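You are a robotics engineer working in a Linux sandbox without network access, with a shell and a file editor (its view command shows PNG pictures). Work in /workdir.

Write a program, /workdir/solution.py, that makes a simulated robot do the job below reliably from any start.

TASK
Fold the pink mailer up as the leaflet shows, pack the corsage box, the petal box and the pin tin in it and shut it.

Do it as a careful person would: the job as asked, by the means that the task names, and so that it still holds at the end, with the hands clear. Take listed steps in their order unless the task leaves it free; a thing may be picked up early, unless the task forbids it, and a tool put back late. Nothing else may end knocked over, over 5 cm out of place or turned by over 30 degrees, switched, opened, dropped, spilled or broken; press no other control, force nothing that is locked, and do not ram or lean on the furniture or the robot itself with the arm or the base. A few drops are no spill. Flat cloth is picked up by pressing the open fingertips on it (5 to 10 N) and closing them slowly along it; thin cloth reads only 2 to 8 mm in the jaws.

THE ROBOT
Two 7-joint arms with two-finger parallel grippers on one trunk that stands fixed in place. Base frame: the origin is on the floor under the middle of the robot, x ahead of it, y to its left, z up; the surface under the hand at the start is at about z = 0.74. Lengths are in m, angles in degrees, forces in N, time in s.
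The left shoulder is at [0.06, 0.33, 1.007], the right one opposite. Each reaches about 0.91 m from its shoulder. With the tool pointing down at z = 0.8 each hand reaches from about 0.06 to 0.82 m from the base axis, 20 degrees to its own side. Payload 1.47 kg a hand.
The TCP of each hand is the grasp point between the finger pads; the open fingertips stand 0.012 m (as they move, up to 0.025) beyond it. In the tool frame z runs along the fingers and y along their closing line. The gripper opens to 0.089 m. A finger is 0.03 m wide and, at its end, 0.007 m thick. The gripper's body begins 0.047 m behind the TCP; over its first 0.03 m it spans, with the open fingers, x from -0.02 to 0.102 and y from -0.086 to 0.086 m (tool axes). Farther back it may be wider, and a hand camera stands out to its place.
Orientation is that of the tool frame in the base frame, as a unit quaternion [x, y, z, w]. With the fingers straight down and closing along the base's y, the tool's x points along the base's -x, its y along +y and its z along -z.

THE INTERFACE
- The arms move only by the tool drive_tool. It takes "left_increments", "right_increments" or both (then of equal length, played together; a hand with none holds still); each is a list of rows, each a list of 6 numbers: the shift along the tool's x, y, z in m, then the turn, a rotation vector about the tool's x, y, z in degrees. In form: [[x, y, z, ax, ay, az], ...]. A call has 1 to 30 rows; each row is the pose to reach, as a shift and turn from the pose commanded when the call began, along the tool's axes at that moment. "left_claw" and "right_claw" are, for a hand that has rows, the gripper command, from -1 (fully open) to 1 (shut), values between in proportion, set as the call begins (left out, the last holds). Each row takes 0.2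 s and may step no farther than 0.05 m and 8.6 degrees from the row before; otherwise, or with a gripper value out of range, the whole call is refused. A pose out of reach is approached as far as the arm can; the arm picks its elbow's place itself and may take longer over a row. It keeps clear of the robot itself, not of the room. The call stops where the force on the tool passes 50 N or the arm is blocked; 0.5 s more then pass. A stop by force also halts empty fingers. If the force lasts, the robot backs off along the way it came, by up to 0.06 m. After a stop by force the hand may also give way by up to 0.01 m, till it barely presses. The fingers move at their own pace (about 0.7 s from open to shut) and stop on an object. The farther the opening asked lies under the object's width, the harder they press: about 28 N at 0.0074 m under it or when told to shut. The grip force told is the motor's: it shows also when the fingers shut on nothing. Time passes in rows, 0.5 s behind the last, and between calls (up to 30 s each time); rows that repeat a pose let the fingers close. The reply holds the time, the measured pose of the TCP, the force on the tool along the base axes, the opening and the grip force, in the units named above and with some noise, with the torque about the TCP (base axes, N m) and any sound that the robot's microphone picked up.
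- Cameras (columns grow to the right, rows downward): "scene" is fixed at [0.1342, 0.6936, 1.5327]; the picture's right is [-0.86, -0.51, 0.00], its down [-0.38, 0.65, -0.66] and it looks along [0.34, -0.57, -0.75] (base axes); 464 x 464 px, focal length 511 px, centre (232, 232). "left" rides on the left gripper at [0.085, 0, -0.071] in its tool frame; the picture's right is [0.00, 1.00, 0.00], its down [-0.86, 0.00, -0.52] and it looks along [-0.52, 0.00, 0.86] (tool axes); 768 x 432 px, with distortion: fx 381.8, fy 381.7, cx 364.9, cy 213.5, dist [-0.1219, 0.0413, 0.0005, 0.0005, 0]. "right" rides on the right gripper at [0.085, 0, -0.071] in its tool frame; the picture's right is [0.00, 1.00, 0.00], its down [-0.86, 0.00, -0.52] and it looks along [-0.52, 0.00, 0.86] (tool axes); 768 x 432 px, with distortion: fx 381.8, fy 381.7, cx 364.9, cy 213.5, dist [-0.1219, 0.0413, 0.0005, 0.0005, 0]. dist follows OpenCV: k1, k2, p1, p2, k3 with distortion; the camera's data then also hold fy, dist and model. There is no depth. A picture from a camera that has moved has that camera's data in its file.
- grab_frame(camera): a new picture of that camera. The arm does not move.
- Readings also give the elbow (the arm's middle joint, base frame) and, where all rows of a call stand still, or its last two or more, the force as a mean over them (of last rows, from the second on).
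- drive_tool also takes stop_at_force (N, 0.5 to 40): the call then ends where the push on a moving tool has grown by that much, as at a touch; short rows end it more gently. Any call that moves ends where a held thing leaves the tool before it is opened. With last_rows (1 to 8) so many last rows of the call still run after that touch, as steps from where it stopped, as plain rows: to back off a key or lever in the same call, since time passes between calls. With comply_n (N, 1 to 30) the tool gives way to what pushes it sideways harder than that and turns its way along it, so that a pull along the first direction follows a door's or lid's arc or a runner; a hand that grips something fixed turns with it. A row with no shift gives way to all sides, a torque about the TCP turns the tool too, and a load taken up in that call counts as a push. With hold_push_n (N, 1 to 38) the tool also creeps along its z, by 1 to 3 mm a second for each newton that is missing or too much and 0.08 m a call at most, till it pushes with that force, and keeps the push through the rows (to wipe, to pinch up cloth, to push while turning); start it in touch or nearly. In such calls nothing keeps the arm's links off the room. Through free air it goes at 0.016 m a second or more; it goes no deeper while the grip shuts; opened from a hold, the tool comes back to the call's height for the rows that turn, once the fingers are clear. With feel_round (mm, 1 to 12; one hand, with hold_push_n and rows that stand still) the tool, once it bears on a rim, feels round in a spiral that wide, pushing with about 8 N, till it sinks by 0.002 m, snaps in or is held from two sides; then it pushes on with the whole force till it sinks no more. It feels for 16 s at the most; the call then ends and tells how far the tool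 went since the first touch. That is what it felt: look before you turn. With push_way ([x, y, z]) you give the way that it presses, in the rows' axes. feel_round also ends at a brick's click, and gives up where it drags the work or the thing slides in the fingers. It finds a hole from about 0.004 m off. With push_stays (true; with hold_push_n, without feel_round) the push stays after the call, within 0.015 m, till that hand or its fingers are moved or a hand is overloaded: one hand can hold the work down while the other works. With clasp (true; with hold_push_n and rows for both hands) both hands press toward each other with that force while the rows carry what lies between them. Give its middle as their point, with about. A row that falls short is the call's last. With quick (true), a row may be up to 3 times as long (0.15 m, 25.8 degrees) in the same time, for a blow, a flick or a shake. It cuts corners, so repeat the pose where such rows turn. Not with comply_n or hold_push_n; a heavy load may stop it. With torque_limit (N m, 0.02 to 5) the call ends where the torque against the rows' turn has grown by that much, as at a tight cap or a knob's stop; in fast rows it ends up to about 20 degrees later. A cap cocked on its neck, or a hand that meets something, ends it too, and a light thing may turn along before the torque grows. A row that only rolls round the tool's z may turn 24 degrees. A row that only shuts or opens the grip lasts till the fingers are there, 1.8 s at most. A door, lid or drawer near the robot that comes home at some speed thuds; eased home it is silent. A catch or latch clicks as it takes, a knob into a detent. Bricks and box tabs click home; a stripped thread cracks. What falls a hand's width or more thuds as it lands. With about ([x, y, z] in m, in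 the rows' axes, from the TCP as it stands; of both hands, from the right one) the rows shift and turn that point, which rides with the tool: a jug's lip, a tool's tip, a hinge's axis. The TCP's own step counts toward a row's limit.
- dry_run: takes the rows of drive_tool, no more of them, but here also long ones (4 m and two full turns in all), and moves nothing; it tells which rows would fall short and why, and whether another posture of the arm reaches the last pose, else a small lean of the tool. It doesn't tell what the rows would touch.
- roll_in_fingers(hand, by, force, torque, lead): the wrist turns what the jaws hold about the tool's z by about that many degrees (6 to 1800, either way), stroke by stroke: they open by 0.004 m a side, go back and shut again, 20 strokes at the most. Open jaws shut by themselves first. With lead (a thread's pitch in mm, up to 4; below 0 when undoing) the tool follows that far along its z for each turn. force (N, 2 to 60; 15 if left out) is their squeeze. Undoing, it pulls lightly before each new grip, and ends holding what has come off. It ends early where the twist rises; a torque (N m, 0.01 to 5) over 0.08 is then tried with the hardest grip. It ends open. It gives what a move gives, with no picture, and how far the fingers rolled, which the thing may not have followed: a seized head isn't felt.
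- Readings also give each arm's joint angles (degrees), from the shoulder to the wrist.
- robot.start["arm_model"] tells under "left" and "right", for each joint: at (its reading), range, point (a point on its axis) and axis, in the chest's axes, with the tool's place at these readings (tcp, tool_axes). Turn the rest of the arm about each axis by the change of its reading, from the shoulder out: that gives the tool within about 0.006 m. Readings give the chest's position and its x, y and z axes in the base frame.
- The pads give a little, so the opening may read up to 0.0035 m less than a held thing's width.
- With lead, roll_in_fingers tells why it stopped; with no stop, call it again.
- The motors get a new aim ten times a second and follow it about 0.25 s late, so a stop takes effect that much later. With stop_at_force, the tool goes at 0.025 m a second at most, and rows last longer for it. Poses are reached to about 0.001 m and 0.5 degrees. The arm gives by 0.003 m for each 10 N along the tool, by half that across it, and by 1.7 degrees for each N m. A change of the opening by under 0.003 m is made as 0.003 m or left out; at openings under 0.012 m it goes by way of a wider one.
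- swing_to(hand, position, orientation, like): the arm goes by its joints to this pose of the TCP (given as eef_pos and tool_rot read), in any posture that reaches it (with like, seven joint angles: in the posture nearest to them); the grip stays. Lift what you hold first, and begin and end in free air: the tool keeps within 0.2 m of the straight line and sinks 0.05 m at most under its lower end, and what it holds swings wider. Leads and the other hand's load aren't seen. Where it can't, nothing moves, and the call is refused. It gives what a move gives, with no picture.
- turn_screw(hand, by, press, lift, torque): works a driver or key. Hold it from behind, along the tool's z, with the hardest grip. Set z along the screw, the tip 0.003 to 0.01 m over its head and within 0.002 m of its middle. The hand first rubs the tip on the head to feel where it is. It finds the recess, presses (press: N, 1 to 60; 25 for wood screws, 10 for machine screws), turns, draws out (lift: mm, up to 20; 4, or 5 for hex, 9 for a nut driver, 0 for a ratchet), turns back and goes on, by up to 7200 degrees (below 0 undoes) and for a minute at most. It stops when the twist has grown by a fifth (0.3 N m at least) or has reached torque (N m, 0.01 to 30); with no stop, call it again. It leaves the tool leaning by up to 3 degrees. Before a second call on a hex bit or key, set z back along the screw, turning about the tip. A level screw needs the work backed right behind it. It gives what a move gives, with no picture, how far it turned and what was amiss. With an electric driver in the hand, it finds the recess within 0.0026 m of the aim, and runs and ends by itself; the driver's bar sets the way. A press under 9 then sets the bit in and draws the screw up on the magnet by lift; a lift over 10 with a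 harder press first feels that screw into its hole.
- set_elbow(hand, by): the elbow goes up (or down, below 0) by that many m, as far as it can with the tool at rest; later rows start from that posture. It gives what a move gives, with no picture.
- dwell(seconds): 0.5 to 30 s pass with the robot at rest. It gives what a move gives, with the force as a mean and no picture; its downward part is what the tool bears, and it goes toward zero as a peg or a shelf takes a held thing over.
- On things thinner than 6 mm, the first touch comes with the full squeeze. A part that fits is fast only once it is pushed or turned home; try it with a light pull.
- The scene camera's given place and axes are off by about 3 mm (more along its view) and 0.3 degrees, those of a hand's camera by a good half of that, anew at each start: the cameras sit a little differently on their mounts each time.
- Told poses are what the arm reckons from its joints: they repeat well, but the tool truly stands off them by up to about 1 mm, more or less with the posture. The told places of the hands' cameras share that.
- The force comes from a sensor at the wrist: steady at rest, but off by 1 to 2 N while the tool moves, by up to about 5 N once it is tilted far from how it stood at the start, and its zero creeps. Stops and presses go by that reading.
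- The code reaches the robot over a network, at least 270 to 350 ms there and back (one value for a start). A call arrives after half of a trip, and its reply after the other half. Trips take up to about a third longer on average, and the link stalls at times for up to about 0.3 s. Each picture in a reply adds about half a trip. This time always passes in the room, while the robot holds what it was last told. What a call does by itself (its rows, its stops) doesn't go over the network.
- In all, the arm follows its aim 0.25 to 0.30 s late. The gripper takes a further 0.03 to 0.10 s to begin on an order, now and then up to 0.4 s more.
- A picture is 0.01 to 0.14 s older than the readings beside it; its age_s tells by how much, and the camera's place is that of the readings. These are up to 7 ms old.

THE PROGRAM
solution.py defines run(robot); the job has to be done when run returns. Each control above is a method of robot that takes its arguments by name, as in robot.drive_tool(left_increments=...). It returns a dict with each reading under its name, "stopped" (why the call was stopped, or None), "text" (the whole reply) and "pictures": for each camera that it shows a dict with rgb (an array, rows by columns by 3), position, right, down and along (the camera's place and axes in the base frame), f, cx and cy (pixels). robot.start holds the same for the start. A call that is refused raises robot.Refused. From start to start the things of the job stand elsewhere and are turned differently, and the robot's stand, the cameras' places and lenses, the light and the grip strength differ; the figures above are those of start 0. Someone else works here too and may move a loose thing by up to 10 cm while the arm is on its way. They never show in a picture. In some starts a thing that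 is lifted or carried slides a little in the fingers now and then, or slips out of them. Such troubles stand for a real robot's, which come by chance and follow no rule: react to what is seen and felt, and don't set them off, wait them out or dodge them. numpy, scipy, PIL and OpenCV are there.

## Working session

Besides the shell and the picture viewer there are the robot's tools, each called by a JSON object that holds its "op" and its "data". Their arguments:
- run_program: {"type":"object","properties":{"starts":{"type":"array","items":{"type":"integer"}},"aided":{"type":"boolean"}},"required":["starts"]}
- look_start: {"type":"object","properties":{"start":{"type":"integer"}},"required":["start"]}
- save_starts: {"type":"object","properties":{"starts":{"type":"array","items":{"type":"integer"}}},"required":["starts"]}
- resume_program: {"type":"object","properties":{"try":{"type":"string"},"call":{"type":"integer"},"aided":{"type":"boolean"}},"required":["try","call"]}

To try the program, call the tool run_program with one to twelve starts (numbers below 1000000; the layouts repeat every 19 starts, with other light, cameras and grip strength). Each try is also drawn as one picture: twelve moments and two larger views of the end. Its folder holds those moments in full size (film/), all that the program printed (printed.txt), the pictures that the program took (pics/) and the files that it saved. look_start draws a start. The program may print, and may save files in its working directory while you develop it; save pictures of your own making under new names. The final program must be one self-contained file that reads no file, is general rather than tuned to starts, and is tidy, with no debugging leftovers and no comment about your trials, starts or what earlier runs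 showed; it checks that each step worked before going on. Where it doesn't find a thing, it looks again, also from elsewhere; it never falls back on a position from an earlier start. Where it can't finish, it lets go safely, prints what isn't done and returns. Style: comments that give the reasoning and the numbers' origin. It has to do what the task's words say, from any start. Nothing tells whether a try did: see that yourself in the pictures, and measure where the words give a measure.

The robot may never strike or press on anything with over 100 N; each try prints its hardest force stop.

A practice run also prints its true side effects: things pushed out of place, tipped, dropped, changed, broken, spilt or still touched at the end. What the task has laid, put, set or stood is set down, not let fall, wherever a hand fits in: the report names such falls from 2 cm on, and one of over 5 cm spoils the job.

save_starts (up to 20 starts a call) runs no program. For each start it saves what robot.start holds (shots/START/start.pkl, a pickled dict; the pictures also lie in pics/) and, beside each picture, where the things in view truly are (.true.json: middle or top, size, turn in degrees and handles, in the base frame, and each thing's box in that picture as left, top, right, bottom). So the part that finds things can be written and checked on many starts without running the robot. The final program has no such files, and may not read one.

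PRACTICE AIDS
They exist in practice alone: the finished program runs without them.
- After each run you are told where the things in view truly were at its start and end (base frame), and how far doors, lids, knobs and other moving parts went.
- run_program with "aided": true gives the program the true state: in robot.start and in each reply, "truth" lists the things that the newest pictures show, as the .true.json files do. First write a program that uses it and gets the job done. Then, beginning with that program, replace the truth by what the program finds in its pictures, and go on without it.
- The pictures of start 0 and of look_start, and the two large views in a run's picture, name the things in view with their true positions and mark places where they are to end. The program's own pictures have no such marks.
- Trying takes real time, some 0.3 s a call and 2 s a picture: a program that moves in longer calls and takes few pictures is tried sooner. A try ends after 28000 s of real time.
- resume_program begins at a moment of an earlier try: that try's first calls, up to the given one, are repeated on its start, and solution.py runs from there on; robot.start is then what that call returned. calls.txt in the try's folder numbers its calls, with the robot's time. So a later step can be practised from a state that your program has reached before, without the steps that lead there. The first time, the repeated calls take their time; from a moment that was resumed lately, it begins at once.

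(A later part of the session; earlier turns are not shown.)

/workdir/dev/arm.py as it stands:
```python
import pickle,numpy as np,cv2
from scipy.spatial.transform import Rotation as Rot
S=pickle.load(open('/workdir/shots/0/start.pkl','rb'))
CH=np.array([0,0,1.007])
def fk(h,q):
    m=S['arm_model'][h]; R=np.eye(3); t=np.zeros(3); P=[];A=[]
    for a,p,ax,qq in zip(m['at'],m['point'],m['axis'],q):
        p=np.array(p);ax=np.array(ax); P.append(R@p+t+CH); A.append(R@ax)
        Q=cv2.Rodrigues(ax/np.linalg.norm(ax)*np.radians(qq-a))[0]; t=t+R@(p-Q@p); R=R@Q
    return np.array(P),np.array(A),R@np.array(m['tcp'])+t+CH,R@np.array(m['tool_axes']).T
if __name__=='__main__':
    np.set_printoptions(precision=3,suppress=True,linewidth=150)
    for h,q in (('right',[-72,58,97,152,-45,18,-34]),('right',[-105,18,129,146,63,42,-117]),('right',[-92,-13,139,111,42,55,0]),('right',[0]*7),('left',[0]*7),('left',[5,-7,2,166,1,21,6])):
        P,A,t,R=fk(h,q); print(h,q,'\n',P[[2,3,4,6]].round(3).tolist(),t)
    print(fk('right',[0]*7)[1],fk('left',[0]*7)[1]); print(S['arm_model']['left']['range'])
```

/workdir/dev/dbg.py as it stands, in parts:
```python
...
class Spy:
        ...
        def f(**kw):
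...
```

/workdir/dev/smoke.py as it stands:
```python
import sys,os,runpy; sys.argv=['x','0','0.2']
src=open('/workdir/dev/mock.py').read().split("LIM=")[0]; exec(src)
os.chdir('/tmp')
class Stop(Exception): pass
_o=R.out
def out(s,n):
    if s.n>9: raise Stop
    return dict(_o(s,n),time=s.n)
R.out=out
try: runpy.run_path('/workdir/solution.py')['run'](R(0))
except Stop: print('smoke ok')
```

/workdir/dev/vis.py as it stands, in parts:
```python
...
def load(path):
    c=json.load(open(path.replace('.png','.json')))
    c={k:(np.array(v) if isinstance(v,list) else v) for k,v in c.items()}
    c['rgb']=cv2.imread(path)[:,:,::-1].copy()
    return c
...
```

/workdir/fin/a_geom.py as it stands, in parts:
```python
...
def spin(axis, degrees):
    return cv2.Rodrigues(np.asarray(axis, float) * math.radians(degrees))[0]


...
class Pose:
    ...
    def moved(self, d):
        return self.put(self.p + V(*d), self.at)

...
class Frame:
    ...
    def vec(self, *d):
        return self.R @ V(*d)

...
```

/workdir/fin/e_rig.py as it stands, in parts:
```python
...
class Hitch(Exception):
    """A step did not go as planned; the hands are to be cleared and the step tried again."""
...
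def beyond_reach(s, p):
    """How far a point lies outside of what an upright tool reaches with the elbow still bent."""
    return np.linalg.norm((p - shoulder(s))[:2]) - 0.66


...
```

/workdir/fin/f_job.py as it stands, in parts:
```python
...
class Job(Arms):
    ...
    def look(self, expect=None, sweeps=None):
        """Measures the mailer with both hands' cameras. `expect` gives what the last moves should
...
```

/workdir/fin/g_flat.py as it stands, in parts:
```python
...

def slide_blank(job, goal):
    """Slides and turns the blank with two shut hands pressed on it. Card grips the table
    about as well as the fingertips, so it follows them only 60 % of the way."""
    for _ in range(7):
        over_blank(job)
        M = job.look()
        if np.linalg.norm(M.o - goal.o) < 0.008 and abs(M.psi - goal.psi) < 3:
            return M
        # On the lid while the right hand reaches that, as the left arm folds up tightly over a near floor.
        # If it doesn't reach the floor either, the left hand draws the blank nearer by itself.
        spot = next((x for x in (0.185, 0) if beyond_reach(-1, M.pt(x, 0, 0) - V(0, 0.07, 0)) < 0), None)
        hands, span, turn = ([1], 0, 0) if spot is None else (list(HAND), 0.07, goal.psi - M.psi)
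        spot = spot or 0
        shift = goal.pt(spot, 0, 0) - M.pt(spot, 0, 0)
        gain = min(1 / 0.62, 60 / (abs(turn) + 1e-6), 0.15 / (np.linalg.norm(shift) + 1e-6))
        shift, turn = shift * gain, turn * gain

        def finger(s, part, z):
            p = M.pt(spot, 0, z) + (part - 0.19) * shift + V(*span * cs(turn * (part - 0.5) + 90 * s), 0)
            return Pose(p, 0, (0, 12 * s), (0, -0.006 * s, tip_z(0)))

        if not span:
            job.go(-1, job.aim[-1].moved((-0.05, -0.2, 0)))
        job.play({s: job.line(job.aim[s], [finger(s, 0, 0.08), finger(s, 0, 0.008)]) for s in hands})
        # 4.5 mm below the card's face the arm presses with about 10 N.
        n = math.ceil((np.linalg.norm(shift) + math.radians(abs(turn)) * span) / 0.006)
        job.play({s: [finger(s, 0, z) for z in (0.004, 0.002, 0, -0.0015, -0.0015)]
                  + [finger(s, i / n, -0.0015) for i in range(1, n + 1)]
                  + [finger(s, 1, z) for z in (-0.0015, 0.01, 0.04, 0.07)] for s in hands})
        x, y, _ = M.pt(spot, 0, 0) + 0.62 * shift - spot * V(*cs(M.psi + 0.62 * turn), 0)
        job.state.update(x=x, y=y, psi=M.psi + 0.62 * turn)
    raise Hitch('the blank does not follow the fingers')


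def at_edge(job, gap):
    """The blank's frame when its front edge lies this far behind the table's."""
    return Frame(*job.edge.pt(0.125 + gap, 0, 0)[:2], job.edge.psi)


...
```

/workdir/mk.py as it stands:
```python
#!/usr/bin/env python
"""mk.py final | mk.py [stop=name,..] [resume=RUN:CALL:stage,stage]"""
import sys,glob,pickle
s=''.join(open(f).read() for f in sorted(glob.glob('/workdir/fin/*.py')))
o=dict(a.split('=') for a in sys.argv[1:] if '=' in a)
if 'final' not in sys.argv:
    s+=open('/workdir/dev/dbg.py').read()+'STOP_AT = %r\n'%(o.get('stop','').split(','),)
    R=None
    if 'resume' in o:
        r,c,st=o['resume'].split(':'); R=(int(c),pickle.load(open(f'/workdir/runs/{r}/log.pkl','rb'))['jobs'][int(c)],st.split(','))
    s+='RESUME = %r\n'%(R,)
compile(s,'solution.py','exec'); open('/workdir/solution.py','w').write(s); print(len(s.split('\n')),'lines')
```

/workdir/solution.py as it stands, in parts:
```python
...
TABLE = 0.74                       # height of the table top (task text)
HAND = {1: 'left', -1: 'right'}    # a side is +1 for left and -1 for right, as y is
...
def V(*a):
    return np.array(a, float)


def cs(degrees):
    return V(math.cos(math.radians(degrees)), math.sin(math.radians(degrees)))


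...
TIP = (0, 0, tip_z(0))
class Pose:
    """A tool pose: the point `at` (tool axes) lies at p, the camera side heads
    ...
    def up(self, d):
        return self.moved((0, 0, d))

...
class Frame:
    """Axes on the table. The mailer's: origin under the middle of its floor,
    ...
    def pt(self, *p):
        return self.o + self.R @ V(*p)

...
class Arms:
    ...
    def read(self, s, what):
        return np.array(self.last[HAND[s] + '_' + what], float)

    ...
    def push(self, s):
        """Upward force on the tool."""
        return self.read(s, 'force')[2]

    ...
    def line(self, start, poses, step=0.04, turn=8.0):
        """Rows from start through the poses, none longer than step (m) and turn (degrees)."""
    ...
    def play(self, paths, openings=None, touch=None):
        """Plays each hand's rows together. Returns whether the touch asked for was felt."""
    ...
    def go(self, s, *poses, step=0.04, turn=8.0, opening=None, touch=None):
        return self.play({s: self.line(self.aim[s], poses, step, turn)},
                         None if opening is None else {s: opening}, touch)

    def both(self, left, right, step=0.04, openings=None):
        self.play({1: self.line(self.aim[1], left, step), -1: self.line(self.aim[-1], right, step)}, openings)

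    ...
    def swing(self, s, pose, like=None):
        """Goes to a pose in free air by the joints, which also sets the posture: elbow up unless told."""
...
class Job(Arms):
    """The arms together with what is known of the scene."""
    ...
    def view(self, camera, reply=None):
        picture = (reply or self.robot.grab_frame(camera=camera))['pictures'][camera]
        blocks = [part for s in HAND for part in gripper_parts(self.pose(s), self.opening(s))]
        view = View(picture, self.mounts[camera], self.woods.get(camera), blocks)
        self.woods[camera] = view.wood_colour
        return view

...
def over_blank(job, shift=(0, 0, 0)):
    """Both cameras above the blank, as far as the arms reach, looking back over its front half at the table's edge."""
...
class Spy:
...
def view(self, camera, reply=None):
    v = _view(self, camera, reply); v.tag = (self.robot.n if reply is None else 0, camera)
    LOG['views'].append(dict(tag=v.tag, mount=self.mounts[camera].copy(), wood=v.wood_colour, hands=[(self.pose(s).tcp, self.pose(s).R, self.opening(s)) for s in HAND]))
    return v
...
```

{"op": "run_program", "data": {"starts": [0,8], "aided": true}}

```text
start 0: the program ran to its end; ended at 252 s after 142 calls; force stops 2, the hardest at 50 N; side effects: none; picture: runs/044_start0/film.png
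truly, at the start (base frame, m): pink mailer middle [0.419, 0.2, 0.741], turned -79.0 degrees; corsage box middle [0.517, -0.177, 0.756], turned -90.0 degrees; pink mailer inside top [0.423, 0.201, 0.743], turned -79.0 degrees; petal box middle [0.432, -0.177, 0.755], turned -90.0 degrees; pin tin middle [0.347, -0.177, 0.754], turned -90.0 degrees; order board middle [0.432, -0.177, 0.743], turned -90.0 degrees; pink mailer front wall middle [0.328, 0.183, 0.741], turned to 0.0 degrees (shut 90.0, open 0.0); pink mailer back wall middle [0.511, 0.217, 0.741], turned to -0.0 degrees (shut 90.0, open 0.0); pink mailer left outer wall middle [0.394, 0.333, 0.741], turned to 0.0 degrees (shut 90.0, open 0.0); pink mailer left front ear middle [0.306, 0.309, 0.741], turned to -0.0 degrees (shut 90.0, open 0.0); pink mailer right outer wall middle [0.444, 0.067, 0.741], turned to 0.0 degrees (shut 90.0, open 0.0); pink mailer left back ear middle [0.486, 0.342, 0.741], turned to 0.0 degrees (shut 90.0, open 0.0); pink mailer left wall top middle [0.388, 0.367, 0.741], turned to 0.0 degrees (shut 90.0, open 0.0); pink mailer right front ear middle [0.352, 0.058, 0.741], turned to -0.0 degrees (shut 90.0, open 0.0); pink mailer right back ear middle [0.533, 0.092, 0.741], turned to 0.0 degrees (shut 90.0, open 0.0); pink mailer right wall top middle [0.45, 0.033, 0.741], turned to 0.0 degrees (shut 90.0, open 0.0)
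truly, at the end (base frame, m): pink mailer middle [0.35, 0.201, 0.741], turned -83.0 degrees; corsage box middle [0.517, -0.177, 0.756], turned -90.0 degrees; pink mailer inside top [0.354, 0.201, 0.743], turned -83.0 degrees; petal box middle [0.432, -0.177, 0.755], turned -90.0 degrees; pin tin middle [0.347, -0.177, 0.754], turned -90.0 degrees; pink mailer left inner wall middle [0.327, 0.404, 0.742], turned to -0.0 degrees (shut 90.0, open 0.0); pink mailer right inner wall middle [0.373, -0.002, 0.742], turned to -0.0 degrees (shut 90.0, open 0.0); pink mailer left wall top middle [0.331, 0.37, 0.742], turned to -0.1 degrees (shut 90.0, open 0.0); pink mailer right wall top middle [0.369, 0.032, 0.742], turned to -0.1 degrees (shut 90.0, open 0.0); order board middle [0.432, -0.177, 0.743], turned -90.0 degrees; pink mailer left outer wall middle [0.335, 0.335, 0.742], turned to 0.1 degrees (shut 90.0, open 0.0); pink mailer right outer wall middle [0.365, 0.067, 0.742], turned to 0.1 degrees (shut 90.0, open 0.0); pink mailer right front ear middle [0.273, 0.064, 0.742], turned to 0.0 degrees (shut 90.0, open 0.0); pink mailer left back ear middle [0.427, 0.338, 0.742], turned to 0.0 degrees (shut 90.0, open 0.0); pink mailer left front ear middle [0.244, 0.317, 0.742], turned to 0.0 degrees (shut 90.0, open 0.0); pink mailer right back ear middle [0.456, 0.085, 0.742], turned to 0.0 degrees (shut 90.0, open 0.0)
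truly, parts that move: pink mailer front wall turns from 90 (shut) to 0 (open) degrees: 0 at the start, 0 to 0.8 on the way, 0.7 at the end; pink mailer back wall turns from 90 (shut) to 0 (open) degrees: -0 at the start, -0 to -0 on the way, 0 at the end; pink mailer left outer wall turns from 90 (shut) to 0 (open) degrees: 0 at the start, 0 to 0.3 on the way, 0.1 at the end; pink mailer left front ear turns from 90 (shut) to 0 (open) degrees: -0 at the start, -0 to -0 on the way, 0 at the end; pink mailer right outer wall turns from 90 (shut) to 0 (open) degrees: 0 at the start, 0 to 0.2 on the way, 0.1 at the end; pink mailer left back ear turns from 90 (shut) to 0 (open) degrees: 0 at the start, 0 to 0 on the way, 0 at the end; pink mailer left wall top turns from 90 (shut) to 0 (open) degrees: 0 at the start, -0.1 to 0 on the way, -0.1 at the end; pink mailer right front ear turns from 90 (shut) to 0 (open) degrees: -0 at the start, -0 to -0 on the way, 0 at the end
== survey #0 t=0
fit #8 q=0.79 n=298 err -1.6 0.6 -0.4
== calibrate #8 t=13
fit #11 q=0.81 n=292 err -1.6 0.5 -0.4
  #13 slide_blank: stopped in row 22 (left hand): the force on the tool passed its limit at 50 N (the readings are from after the
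calibrating the cameras: stopped in row 22 (left hand): the force on the tool passed its limit at 50 N (the readings are from after the stop); the commanded pose is now the measured one; looking again
fit #23 q=0.76 n=502 err -1.4 -3.4 -0.3
== calibrate #23 t=41
fit #26 q=0.79 n=292 err -1.7 0.1 -0.4
  #28 slide_blank: stopped in row 11 (left hand): the force on the tool passed its limit at 50 N (the readings are from after the
calibrating the cameras: stopped in row 11 (left hand): the force on the tool passed its limit at 50 N (the readings are from after the stop); the commanded pose is now the measured one; looking again
fit #38 q=0.75 n=495 err -1.1 -3.6 0.2
== calibrate #38 t=69
fit #41 q=0.80 n=298 err -1.4 0.2 0.0
fit #46 q=0.69 n=242 err -1.9 0.5 0.0
fit #51 q=0.71 n=245 err -1.8 0.5 -0.0
fit #56 q=0.77 n=270 err -1.7 0.3 -0.1
fit #61 q=0.78 n=277 err -1.7 0.3 -0.1
fit #66 q=0.76 n=270 err -2.0 0.2 -0.3
fit #71 q=0.74 n=253 err -2.2 0.4 -0.3
calibrating the cameras: the blank does not follow the fingers; looking again
  #82 relocate: right hand out of reach, approached as far as the arm can: row 1
  #84 relocate: right hand out of reach, approached as far as the arm can: row 1
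fit #87 q=0.70 n=466 err -1.6 -3.7 -0.1
== calibrate #87 t=156
fit #90 q=0.74 n=274 err -1.9 0.4 -0.4
fit #95 q=0.78 n=272 err -2.0 0.2 -0.3
fit #100 q=0.74 n=258 err -1.7 0.4 -0.4
fit #105 q=0.78 n=274 err -1.8 0.7 -0.4
fit #110 q=0.77 n=276 err -1.8 0.4 -0.5
fit #115 q=0.79 n=277 err -2.1 0.3 -0.4
fit #120 q=0.77 n=272 err -1.8 -0.0 -0.4
calibrating the cameras: the blank does not follow the fingers; looking again
  #131 relocate: right hand out of reach, approached as far as the arm can: row 1
fit #134 q=0.78 n=515 err -1.4 -3.5 -0.3
Stopped: calibrating the cameras did not work. Not done: folding the mailer, packing, shutting the mailer.
  #137 clear: right hand out of reach, approached as far as the arm can: row 1
  #139 clear: right hand out of reach, approached as far as the arm can: row 1

start 8: the program ran to its end; ended at 237 s after 132 calls; force stops 2, the hardest at 50 N; side effects: none; picture: runs/044_start8/film.png
truly, at the start (base frame, m): pink mailer middle [0.438, 0.255, 0.741], turned -103.0 degrees; corsage box middle [0.511, 0.004, 0.756], turned 34.0 degrees; pink mailer inside top [0.442, 0.254, 0.743], turned -103.0 degrees; petal box middle [0.559, -0.066, 0.755], turned 34.0 degrees; pin tin middle [0.607, -0.136, 0.754], turned 34.0 degrees; order board middle [0.559, -0.066, 0.743], turned 34.0 degrees; pink mailer front wall middle [0.347, 0.276, 0.741], turned to 0.0 degrees (shut 90.0, open 0.0); pink mailer left outer wall middle [0.468, 0.387, 0.741], turned to 0.0 degrees (shut 90.0, open 0.0); pink mailer left front ear middle [0.377, 0.4, 0.741], turned to -0.0 degrees (shut 90.0, open 0.0); pink mailer right inner wall middle [0.392, 0.056, 0.741], turned to 0.0 degrees (shut 90.0, open 0.0); pink mailer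 left wall top middle [0.476, 0.421, 0.741], turned to 0.0 degrees (shut 90.0, open 0.0); pink mailer back wall middle [0.529, 0.234, 0.741], turned to -0.0 degrees (shut 90.0, open 0.0); pink mailer right wall top middle [0.4, 0.089, 0.741], turned to 0.0 degrees (shut 90.0, open 0.0); pink mailer left back ear middle [0.556, 0.359, 0.741], turned to 0.0 degrees (shut 90.0, open 0.0); pink mailer right back ear middle [0.499, 0.11, 0.741], turned to 0.0 degrees (shut 90.0, open 0.0); pink mailer left inner wall middle [0.483, 0.454, 0.741], turned to 0.0 degrees (shut 90.0, open 0.0)
truly, at the end (base frame, m): pink mailer middle [0.346, 0.318, 0.741], turned -94.0 degrees; corsage box middle [0.511, 0.004, 0.756], turned 34.0 degrees; pink mailer inside top [0.35, 0.318, 0.743], turned -94.0 degrees; petal box middle [0.559, -0.066, 0.755], turned 34.0 degrees; pin tin middle [0.607, -0.136, 0.754], turned 34.0 degrees; pink mailer right inner wall middle [0.332, 0.115, 0.742], turned to -0.0 degrees (shut 90.0, open 0.0); pink mailer left inner wall middle [0.361, 0.522, 0.742], turned to -0.0 degrees (shut 90.0, open 0.0); pink mailer left wall top middle [0.359, 0.488, 0.742], turned to -0.1 degrees (shut 90.0, open 0.0); pink mailer right wall top middle [0.334, 0.149, 0.742], turned to -0.1 degrees (shut 90.0, open 0.0); pink mailer left outer wall middle [0.356, 0.453, 0.742], turned to 0.0 degrees (shut 90.0, open 0.0); pink mailer right outer wall middle [0.337, 0.184, 0.742], turned to 0.4 degrees (shut 90.0, open 0.0); pink mailer left front ear middle [0.264, 0.452, 0.742], turned to 0.3 degrees (shut 90.0, open 0.0); pink mailer right back ear middle [0.429, 0.184, 0.742], turned to 0.9 degrees (shut 90.0, open 0.0); pink mailer right front ear middle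 [0.246, 0.198, 0.742], turned to 0.6 degrees (shut 90.0, open 0.0); pink mailer left back ear middle [0.447, 0.439, 0.742], turned to 0.4 degrees (shut 90.0, open 0.0); pink mailer right lid wing middle [0.523, 0.19, 0.742], turned to 0.3 degrees (shut 90.0, open 0.0)
truly, parts that move: pink mailer front wall turns from 90 (shut) to 0 (open) degrees: 0 at the start, 0 to 0.7 on the way, 0.7 at the end; pink mailer left outer wall turns from 90 (shut) to 0 (open) degrees: 0 at the start, 0 to 0.1 on the way, 0 at the end; pink mailer left front ear turns from 90 (shut) to 0 (open) degrees: -0 at the start, -0 to 0.3 on the way, 0.3 at the end; pink mailer right inner wall turns from 90 (shut) to 0 (open) degrees: 0 at the start, 0 to 0 on the way, -0 at the end; pink mailer left wall top turns from 90 (shut) to 0 (open) degrees: 0 at the start, -0.1 to 0 on the way, -0.1 at the end; pink mailer back wall turns from 90 (shut) to 0 (open) degrees: -0 at the start, -0 to -0 on the way, 0 at the end; pink mailer right wall top turns from 90 (shut) to 0 (open) degrees: 0 at the start, -0.1 to 0 on the way, -0.1 at the end; pink mailer left back ear turns from 90 (shut) to 0 (open) degrees: 0 at the start, 0 to 0.4 on the way, 0.4 at the end
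== survey #0 t=0
fit #8 q=0.75 n=280 err -3.9 -1.4 -0.0
== calibrate #8 t=13
fit #11 q=0.77 n=280 err -3.9 -1.0 -0.0
  #13 slide_blank: stopped in row 19 (right hand): the force on the tool passed its limit at 50 N (the readings are from after th
calibrating the cameras: stopped in row 19 (right hand): the force on the tool passed its limit at 50 N (the readings are from after the stop); the commanded pose is now the measured one; looking again
fit #23 q=0.90 n=608 err -1.9 -1.6 0.4
== calibrate #23 t=39
fit #26 q=0.76 n=289 err -3.1 -0.7 0.3
  #28 slide_blank: stopped in row 21 (right hand): the force on the tool passed its limit at 50 N (the readings are from after th
calibrating the cameras: stopped in row 21 (right hand): the force on the tool passed its limit at 50 N (the readings are from after the stop); the commanded pose is now the measured one; looking again
fit #38 q=0.88 n=589 err -2.7 -1.0 -0.5
== calibrate #38 t=68
fit #41 q=0.79 n=304 err -4.0 -0.6 -0.5
fit #46 q=0.70 n=262 err -3.7 -1.2 -0.3
fit #51 q=0.68 n=263 err -3.4 -0.7 -0.1
fit #56 q=0.68 n=258 err -3.2 -0.8 -0.1
fit #61 q=0.68 n=256 err -3.2 -1.0 0.1
fit #66 q=0.68 n=257 err -3.4 -0.5 0.2
fit #71 q=0.65 n=247 err -3.0 -0.4 0.2
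calibrating the cameras: the blank does not follow the fingers; looking again
fit #83 q=0.83 n=541 err -1.5 -0.4 0.1
== calibrate #83 t=147
fit #86 q=0.69 n=266 err -2.6 -0.3 0.3
fit #91 q=0.68 n=258 err -3.6 -0.6 0.3
fit #96 q=0.66 n=249 err -3.6 -0.5 0.4
fit #101 q=0.70 n=267 err -3.3 -0.5 -0.4
fit #106 q=0.68 n=258 err -3.1 -0.3 -0.4
fit #111 q=0.66 n=251 err -3.5 -0.6 -0.3
fit #116 q=0.69 n=264 err -2.9 -0.7 -0.3
calibrating the cameras: the blank does not follow the fingers; looking again
fit #128 q=0.86 n=562 err -1.4 -0.7 -0.3
Stopped: calibrating the cameras did not work. Not done: folding the mailer, packing, shutting the mailer.
```

```bash
cd /workdir && cat > dev/sl.py <<'E'
import pickle,sys,numpy as np
for r in sys.argv[1:]:
    L=pickle.load(open(f'runs/{r}/log.pkl','rb'))
    print(r,[(f['tags'][0][0],round(f['truth']['x'],3),round(f['truth']['y'],3),round(f['truth']['psi'],1)) for f in L['fits']][:11])
    for n,name,kw,rep in L['calls'][:45]:
        if name=='drive_tool' and 'left_increments' in kw and len(kw['left_increments'])>9 and abs(kw['left_increments'][0][2]-0.004)<0.001:
            print(n,len(kw['left_increments']),np.round(np.array(kw['left_increments'][-5][:3])*1000),np.round(np.array(kw['right_increments'][-5][:3])*1000),rep['left_force'],rep['right_force'],(rep['stopped'] or '')[:30])
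E
python dev/sl.py 044_start0 044_start8; grep -n -A22 "def slide" dev/s1.py | head -50
```

```text
044_start0 [(7, 0.419, 0.2, 11.0), (10, 0.419, 0.2, 11.0), (22, 0.376, 0.204, 10.0), (25, 0.376, 0.204, 10.0), (37, 0.37, 0.205, 9.0), (40, 0.37, 0.205, 9.0), (45, 0.349, 0.201, 7.0), (50, 0.349, 0.201, 7.0), (55, 0.349, 0.201, 7.0), (60, 0.349, 0.201, 7.0), (65, 0.35, 0.201, 7.0)]
13 30 [-91.  -3.   9.] [-126.    2.    9.] [1.2, 0.6, 0.6] [-1.5, -0.5, 4.4] stopped in row 22 (left hand):
28 22 [-36.   3.  10.] [-72.   7.   8.] [-0.3, 0.1, 0.4] [-0.5, -0.6, 1.1] stopped in row 11 (left hand):
43 20 [-28.   5.  11.] [-62.   9.   8.] [-0.3, 0.3, 0.4] [0.0, 0.0, 0.0] 
48 13 [ 3. -1.  9.] [-23.   3.   9.] [-0.1, 0.2, 0.0] [-0.3, 0.1, 0.1] 
53 13 [ 3. -1. 10.] [-23.   3.   9.] [-0.6, -0.2, 0.0] [0.0, 0.1, 0.0] 
58 13 [ 2. -1.  9.] [-23.   3.   9.] [-0.3, -0.1, 0.3] [0.1, -0.1, 0.0] 
63 13 [ 2. -1.  9.] [-23.   3.   9.] [-0.3, -0.2, 0.5] [-0.2, 0.2, -0.2] 
68 13 [ 1. -1.  9.] [-24.   3.   9.] [-0.5, -0.1, 0.5] [0.0, 0.1, -0.1] 
73 13 [ 1. -1.  9.] [-24.   3.   9.] [-0.3, 0.2, 0.5] [-0.3, 0.1, 0.4] 
044_start8 [(7, 0.438, 0.255, -13.0), (10, 0.438, 0.255, -13.0), (22, 0.403, 0.283, -12.0), (25, 0.403, 0.283, -12.0), (37, 0.365, 0.312, -9.0), (40, 0.365, 0.312, -9.0), (45, 0.348, 0.32, -5.0), (50, 0.347, 0.319, -5.0), (55, 0.347, 0.319, -5.0), (60, 0.346, 0.319, -5.0), (65, 0.346, 0.318, -5.0)]
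13 30 [-105.  -62.   -3.] [-75. -57.  22.] [-1.3, 1.0, 2.4] [-0.6, -0.1, 2.9] stopped in row 19 (right hand)
28 30 [-107.  -52.   -1.] [-66. -47.  20.] [-1.0, 0.6, 2.3] [-0.5, -1.5, 3.3] stopped in row 21 (right hand)
43 18 [-50. -10.   8.] [-14.  -6.  11.] [0.0, 0.1, -0.5] [0.1, -0.1, -0.2] 
48 12 [-15.   1.  10.] [5. 5. 9.] [-0.1, 0.4, -0.5] [0.2, -0.2, -0.1] 
53 12 [-13.   1.  10.] [6. 4. 9.] [0.0, 0.3, -0.4] [0.2, 0.0, -0.1] 
58 12 [-14.   0.  10.] [5. 4. 9.] [0.1, 0.4, -0.4] [0.2, -0.1, 0.2] 
63 12 [-12.   0.  10.] [7. 4. 9.] [-0.1, 0.4, -0.3] [0.2, -0.1, 0.0] 
68 11 [-11.  -1.  10.] [7. 3. 9.] [-0.1, 0.2, -0.5] [0.3, 0.1, 0.0] 
73 12 [-12.  -0.  10.] [6. 3. 9.] [0.3, 0.2, -0.2] [0.4, 0.2, -0.6] 
```

```bash
cd /workdir; grep -n "0\.62\|0\.6\b\|hold_push" dev/*.py | grep -v "^dev/t\|mock" | head -20 | cut -c1-220
```

```text
dev/e1.py:6:    for p in [(0.62,0.03,1.04),(0.72,0.13,1.02),(0.72,0.0,1.02),(0.72,-0.1,1.02),(0.70,0.13,0.93),(0.70,-0.05,0.93)]:
dev/e2.py:7:    M = Frame(0.4192, 0.2, 10.6)
dev/e2.py:23:    g.play({'left': [g.cmd['left']] * 8}, hold_push_n=18, push_stays=True); g.show('press', M, ['left'])
dev/e3.py:9:    M = Frame(0.4192, 0.2, 10.6)
dev/e4.py:3:    M = Frame(0.4192, 0.2, 10.6)
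dev/e4.py:13:        g.go('left', H(N, z), step=step, turn=turn, hold_push_n=n); g.sync('left'); g.show('drag', N, ['left']); print('   ', where(g), 'hand', x, y, psi)
dev/e4.py:14:    g.play({'left': [g.cmd['left']] * 5}, hold_push_n=12); g.sync('left'); g.show('press', M, ['left'])
dev/e4.py:15:    drag(0.4192, 0.26, 10.6, 12, 0.004, 1)
dev/e4.py:16:    drag(0.36, 0.26, 10.6, 12, 0.004, 1)
dev/e4.py:17:    drag(0.42, 0.26, 10.6, 12, 0.01, 1)
dev/e4.py:27:    g.play({'left': [g.cmd['left']] * 5}, hold_push_n=12); g.sync('left'); g.show('press', M, ['left'])
dev/e5.py:3:    M = Frame(0.4192, 0.2, 10.6)
dev/e5.py:11:        kw = dict(hold_push_n=n) if n else {}
dev/e5.py:15:    g.play({'left': [g.cmd['left']] * 5}, hold_push_n=8); g.sync('left'); g.show('press', M, ['left'])
dev/e6.py:7:    k = min(1 / 0.62, 60 / max(abs(a), 1e-6), 0.15 / np.linalg.norm(d))
dev/e6.py:44:    d = (M.o[0] - F.o[0]) / 0.6 + 0.008
dev/geo.py:75:        if d[0]>0.6: break
dev/grip.py:11:    im=np.ascontiguousarray(np.clip((im/255.)**0.6*255,0,255).astype(np.uint8))
dev/s1.py:7:    k = min(1 / 0.62, 60 / max(abs(a), 1e-6), 0.15 / np.linalg.norm(d))
dev/s1.py:39:    d = (M.o[0] - F.o[0]) / 0.6 + 0.008
```

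```bash
cd /workdir && cat > dev/x1.py <<'E'
def run(robot):
    global SPY
    SPY = Spy(robot); job = Job(SPY)
    job.swing(-1, Pose((0.42, -0.24, TABLE + 0.27), 0)); job.swing(1, Pose((0.45, 0.32, TABLE + 0.27), 0))
    job.state = dict(x=0.419, y=0.2, psi=11); over_blank(job); job.view('left')
    def true(): return Frame(SPY.T['x'], SPY.T['y'], SPY.T['psi'])
    job.go(1, job.aim[1].up(0.01))
    sign = 1
    for az, depth, step, span in ((0, -0.0015, 0.006, 0.135), (0, 0.001, 0.006, 0.135), (90, -0.0015, 0.006, 0.135), (90, 0.001, 0.006, 0.135), (0, 0.001, 0.015, 0.135), (90, 0, 0.015, 0.135)):
        for shift, turn in ((V(0.06, 0.0, 0), 0), (V(-0.06, 0, 0), 0), (V(0, 0.05 * sign, 0), 0), (V(0, 0, 0), -20 * sign)):
            M = true()
            def finger(s, part, z):
                return Pose(M.pt(0, 0, z) + (part - 0.19) * shift + V(*span * cs(M.psi + turn * (part - 0.19) + 90 * s), 0), -az * s, at=TIP)
            n = math.ceil((np.linalg.norm(shift) + math.radians(abs(turn)) * span) / step)
            try:
                job.play({s: job.line(job.aim[s], [finger(s, 0, 0.012)]) + [finger(s, 0, z) for z in (0.006, 0.003, depth, depth)] for s in HAND})
                f0 = [job.push(s) for s in HAND]
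                job.play({s: [finger(s, i / n, depth) for i in range(1, n + 1)] for s in HAND}); stop = ''
            except Hitch as h: stop = str(h)[:32]
            f1 = [job.push(s) for s in HAND]
            job.both(*([job.aim[s].up(0.02)] for s in HAND))
            N = true(); print('X', az, depth, step, shift[:2], turn, '->', np.round((N.o - M.o)[:2] * 1000), round(N.psi - M.psi), 'F', np.round(f0), np.round(f1), stop)
        sign = -sign
E
cat > mkx.sh <<'E'
#!/bin/bash
python mk.py >/dev/null; cat $1 >> solution.py; python -c "compile(open('solution.py').read(),'s','exec')"
E
chmod +x mkx.sh; ./mkx.sh dev/x1.py
```

```text
(no output)
```

{"op": "run_program", "data": {"starts": [0], "aided": true}}

```text
start 0: the program ran to its end; ended at 160 s after 77 calls; force stops 0; side effects: none; picture: runs/045_start0/film.png
truly, at the start (base frame, m): pink mailer middle [0.419, 0.2, 0.741], turned -79.0 degrees; corsage box middle [0.517, -0.177, 0.756], turned -90.0 degrees; pink mailer inside top [0.423, 0.201, 0.743], turned -79.0 degrees; petal box middle [0.432, -0.177, 0.755], turned -90.0 degrees; pin tin middle [0.347, -0.177, 0.754], turned -90.0 degrees; order board middle [0.432, -0.177, 0.743], turned -90.0 degrees; pink mailer front wall middle [0.328, 0.183, 0.741], turned to 0.0 degrees (shut 90.0, open 0.0); pink mailer back wall middle [0.511, 0.217, 0.741], turned to -0.0 degrees (shut 90.0, open 0.0); pink mailer left outer wall middle [0.394, 0.333, 0.741], turned to 0.0 degrees (shut 90.0, open 0.0); pink mailer left front ear middle [0.306, 0.309, 0.741], turned to -0.0 degrees (shut 90.0, open 0.0); pink mailer right outer wall middle [0.444, 0.067, 0.741], turned to 0.0 degrees (shut 90.0, open 0.0); pink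 mailer left back ear middle [0.486, 0.342, 0.741], turned to 0.0 degrees (shut 90.0, open 0.0); pink mailer left wall top middle [0.388, 0.367, 0.741], turned to 0.0 degrees (shut 90.0, open 0.0); pink mailer right front ear middle [0.352, 0.058, 0.741], turned to -0.0 degrees (shut 90.0, open 0.0); pink mailer right back ear middle [0.533, 0.092, 0.741], turned to 0.0 degrees (shut 90.0, open 0.0); pink mailer right wall top middle [0.45, 0.033, 0.741], turned to 0.0 degrees (shut 90.0, open 0.0)
truly, at the end (base frame, m): pink mailer middle [0.442, 0.225, 0.742], turned -91.0 degrees; pink mailer inside top [0.446, 0.225, 0.743], turned -91.0 degrees; pink mailer right outer wall middle [0.44, 0.09, 0.741], turned to -0.0 degrees (shut 90.0, open 0.0); pink mailer left outer wall middle [0.443, 0.36, 0.741], turned to -0.0 degrees (shut 90.0, open 0.0); pink mailer right wall top middle [0.44, 0.055, 0.742], turned to 0.6 degrees (shut 90.0, open 0.0); pink mailer left wall top middle [0.443, 0.395, 0.742], turned to 0.7 degrees (shut 90.0, open 0.0); pink mailer left front ear middle [0.351, 0.354, 0.742], turned to 0.2 degrees (shut 90.0, open 0.0); pink mailer right back ear middle [0.532, 0.097, 0.742], turned to 0.1 degrees (shut 90.0, open 0.0); pink mailer right inner wall middle [0.44, 0.021, 0.742], turned to -0.0 degrees (shut 90.0, open 0.0); pink mailer left inner wall middle [0.444, 0.429, 0.742], turned to 0.0 degrees (shut 90.0, open 0.0); pink mailer right front ear middle [0.349, 0.099, 0.742], turned to 0.1 degrees (shut 90.0, open 0.0); pink mailer left back ear middle [0.535, 0.352, 0.742], turned to 0.2 degrees (shut 90.0, open 0.0); pink mailer front wall middle [0.349, 0.226, 0.742], turned to 0.1 degrees (shut 90.0, open 0.0); pink mailer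 back wall middle [0.535, 0.224, 0.741], turned to 0.0 degrees (shut 90.0, open 0.0); pink mailer right lid wing middle [0.626, 0.108, 0.742], turned to 0.0 degrees (shut 90.0, open 0.0); pink mailer lid middle [0.626, 0.223, 0.742], turned to 0.0 degrees (shut 90.0, open 0.0)
truly, parts that move: pink mailer front wall turns from 90 (shut) to 0 (open) degrees: 0 at the start, 0 to 0.1 on the way, 0.1 at the end; pink mailer back wall turns from 90 (shut) to 0 (open) degrees: -0 at the start, -0 to -0 on the way, 0 at the end; pink mailer left outer wall turns from 90 (shut) to 0 (open) degrees: 0 at the start, 0 to 0 on the way, -0 at the end; pink mailer left front ear turns from 90 (shut) to 0 (open) degrees: -0 at the start, -0 to 0.2 on the way, 0.2 at the end; pink mailer right outer wall turns from 90 (shut) to 0 (open) degrees: 0 at the start, 0 to 0 on the way, -0 at the end; pink mailer left back ear turns from 90 (shut) to 0 (open) degrees: 0 at the start, 0 to 0.2 on the way, 0.2 at the end; pink mailer left wall top turns from 90 (shut) to 0 (open) degrees: 0 at the start, 0 to 0.8 on the way, 0.7 at the end; pink mailer right front ear turns from 90 (shut) to 0 (open) degrees: -0 at the start, -0 to 0.1 on the way, 0.1 at the end
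X 0 -0.0015 0.006 [0.06 0.  ] 0 -> [50.  0.] -1 F [11.  7.] [12.  9.] 
X 0 -0.0015 0.006 [-0.06  0.  ] 0 -> [-42.   2.] 0 F [9. 7.] [6. 6.] 
X 0 -0.0015 0.006 [0.   0.05] 0 -> [ 1. 40.] -1 F [10.  5.] [10.  7.] 
X 0 -0.0015 0.006 [0. 0.] -20 -> [8. 0.] -10 F [11.  6.] [11.  6.] 
X 0 0.001 0.006 [0.06 0.  ] 0 -> [37.  1.] -1 F [4. 3.] [7. 3.] 
X 0 0.001 0.006 [-0.06  0.  ] 0 -> [-38.   2.] 0 F [4. 2.] [4. 5.] 
X 0 0.001 0.006 [ 0.   -0.05] 0 -> [  2. -35.] 1 F [3. 3.] [6. 4.] 
X 0 0.001 0.006 [0. 0.] 20 -> [-4.  0.] 7 F [4. 3.] [5. 2.] 
X 90 -0.0015 0.006 [0.06 0.  ] 0 -> [49.  1.] 0 F [8. 8.] [11.  8.] 
X 90 -0.0015 0.006 [-0.06  0.  ] 0 -> [-45.   1.] 0 F [9. 7.] [6. 7.] 
X 90 -0.0015 0.006 [0.   0.05] 0 -> [ 2. 41.] -1 F [10.  8.] [9. 8.] 
X 90 -0.0015 0.006 [0. 0.] -20 -> [7. 0.] -11 F [10.  7.] [10.  6.] 
X 90 0.001 0.006 [0.06 0.  ] 0 -> [37.  2.] -2 F [5. 2.] [5. 3.] 
X 90 0.001 0.006 [-0.06  0.  ] 0 -> [-37.   1.] 1 F [2. 2.] [5. 4.] 
X 90 0.001 0.006 [ 0.   -0.05] 0 -> [  2. -33.] 0 F [4. 3.] [5. 4.] 
X 90 0.001 0.006 [0. 0.] 20 -> [-8.  0.] 7 F [4. 3.] [5. 3.] 
X 0 0.001 0.015 [0.06 0.  ] 0 -> [21.  1.] 0 F [3. 2.] [3. 4.] 
X 0 0.001 0.015 [-0.06  0.  ] 0 -> [-21.   1.] 0 F [3. 3.] [2. 4.] 
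X 0 0.001 0.015 [0.   0.05] 0 -> [ 0. 26.] -1 F [2. 3.] [3. 4.] 
X 0 0.001 0.015 [0. 0.] -20 -> [1. 2.] -5 F [2. 3.] [3. 4.] 
X 90 0 0.015 [0.06 0.  ] 0 -> [28.  1.] 0 F [4. 4.] [6. 6.] 
X 90 0 0.015 [-0.06  0.  ] 0 -> [-29.   1.] -1 F [4. 4.] [4. 6.] 
X 90 0 0.015 [ 0.   -0.05] 0 -> [  0. -30.] 1 F [5. 4.] [5. 5.] 
X 90 0 0.015 [0. 0.] 20 -> [2. 0.] 5 F [6. 4.] [5. 6.]
```

```bash
cd /workdir && python - <<'E'
p='fin/g_flat.py'; s=open(p).read()
a=s.index('def slide_blank'); b=s.index('def at_edge')
s=s[:a]+'''def slide_blank(job, goal):
    """Slides and turns the blank with a shut hand pressed on each side flap. Card grips the table about
    as well as the fingertips do, so it follows only 0.75 of their shift and half of their turn."""
    for _ in range(7):
        over_blank(job)
        M = job.look()
        if np.linalg.norm(M.o - goal.o) < 0.008 and abs(M.psi - goal.psi) < 3:
            return M
        shift, turn, spots = goal.o - M.o, goal.psi - M.psi, {s: M.vec(0, 0.137 * s, 0) for s in HAND}
        if beyond_reach(-1, M.o + spots[-1]) > 0:       # the left hand draws it nearer by the front wall
            turn, spots = 0, {1: M.vec(-0.093, 0, 0)}
            job.go(-1, job.aim[-1].moved((-0.05, -0.2, 0)))
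        part = 1 / max(1, abs(turn) / 27, np.linalg.norm(shift) / 0.13)     # at most what keeps the fingers on the flaps
        shift, turn = shift * part, turn * part

        def finger(s, k, z):
            """At part k of the stroke; it starts back by half of what it will slip."""
            return Pose(M.pt(0, 0, z) + (k - 0.125) / 0.75 * shift + spin((0, 0, 1), (k - 0.25) / 0.5 * turn) @ spots[s], 0, at=TIP)

        job.play({s: job.line(job.aim[s], [finger(s, 0, 0.08), finger(s, 0, 0.008)]) for s in spots})
        # Aimed 4.5 mm below the card's face, the arm presses with about 9 N.
        n = math.ceil(max(np.linalg.norm(finger(s, 1, 0).p - finger(s, 0, 0).p) for s in spots) / 0.006)
        job.play({s: [finger(s, 0, z) for z in (0.004, 0.002, 0, -0.0015, -0.0015)]
                  + [finger(s, i / n, -0.0015) for i in range(1, n + 1)]
                  + [finger(s, 1, z) for z in (-0.0015, 0.01, 0.04, 0.07)] for s in spots})
        job.state.update(x=M.o[0] + shift[0], y=M.o[1] + shift[1], psi=M.psi + turn)
    raise Hitch('the blank does not follow the fingers')


'''+s[b:]
open(p,'w').write(s)
E
for k in 0 4 3 8; do python dev/mock.py $k 0.21 | sed -n 2,3p; done; grep -B1 "out of reach" runs/044_start0/trace.txt | head -8 | cut -c1-330; python mk.py
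```

```text
calibrate        7  68 l.j4=167
lift_front      11 111 l.j4=163 r.sw=53 r.j4=164 r.j6=1
calibrate       19 222 l.j4=188
lift_front      13 111 l.j4=163 r.sw=55 r.j4=164 r.odd=172 r.j6=1
calibrate       11 147 l.j4=173
lift_front      11 111 l.j4=162 r.sw=52 r.j4=164
calibrate        7  78 l.j4=166 l.j7=170
lift_front      13 111 l.j4=161 l.j7=168 r.sw=48
#82 t=152 relocate:831 | l [8, 203, 240] F[-1, 0, 1] w12.0 | r [-45, -200, 240] F[0, 0, 0] w12.0 |  | q [39, -56, -68, 139, -5, 81, -78] [54, -26, -14, 151, 54, 34, -70] ey-402 SET_ELBOW
   >> right hand out of reach, approached as far as the arm can: row 1
--
#84 t=155 relocate:831 | l [9, 228, 240] F[-1, 0, 2] w12.0 | r [-48, -225, 240] F[0, 0, 0] w12.0 |  | q [44, -62, -75, 134, -8, 85, -91] [46, -29, -12, 155, 64, 40, -97] ey-406 SET_ELBOW
   >> right hand out of reach, approached as far as the arm can: row 1
--
#131 t=238 relocate:831 | l [9, 215, 239] F[-1, 0, 1] w12.0 | r [-45, -212, 240] F[0, 0, 0] w12.0 |  | q [47, -74, -72, 136, -18, 86, -72] [52, -27, -15, 153, 59, 36, -83] ey-409 SET_ELBOW
   >> right hand out of reach, approached as far as the arm can: row 1
1698 lines
```

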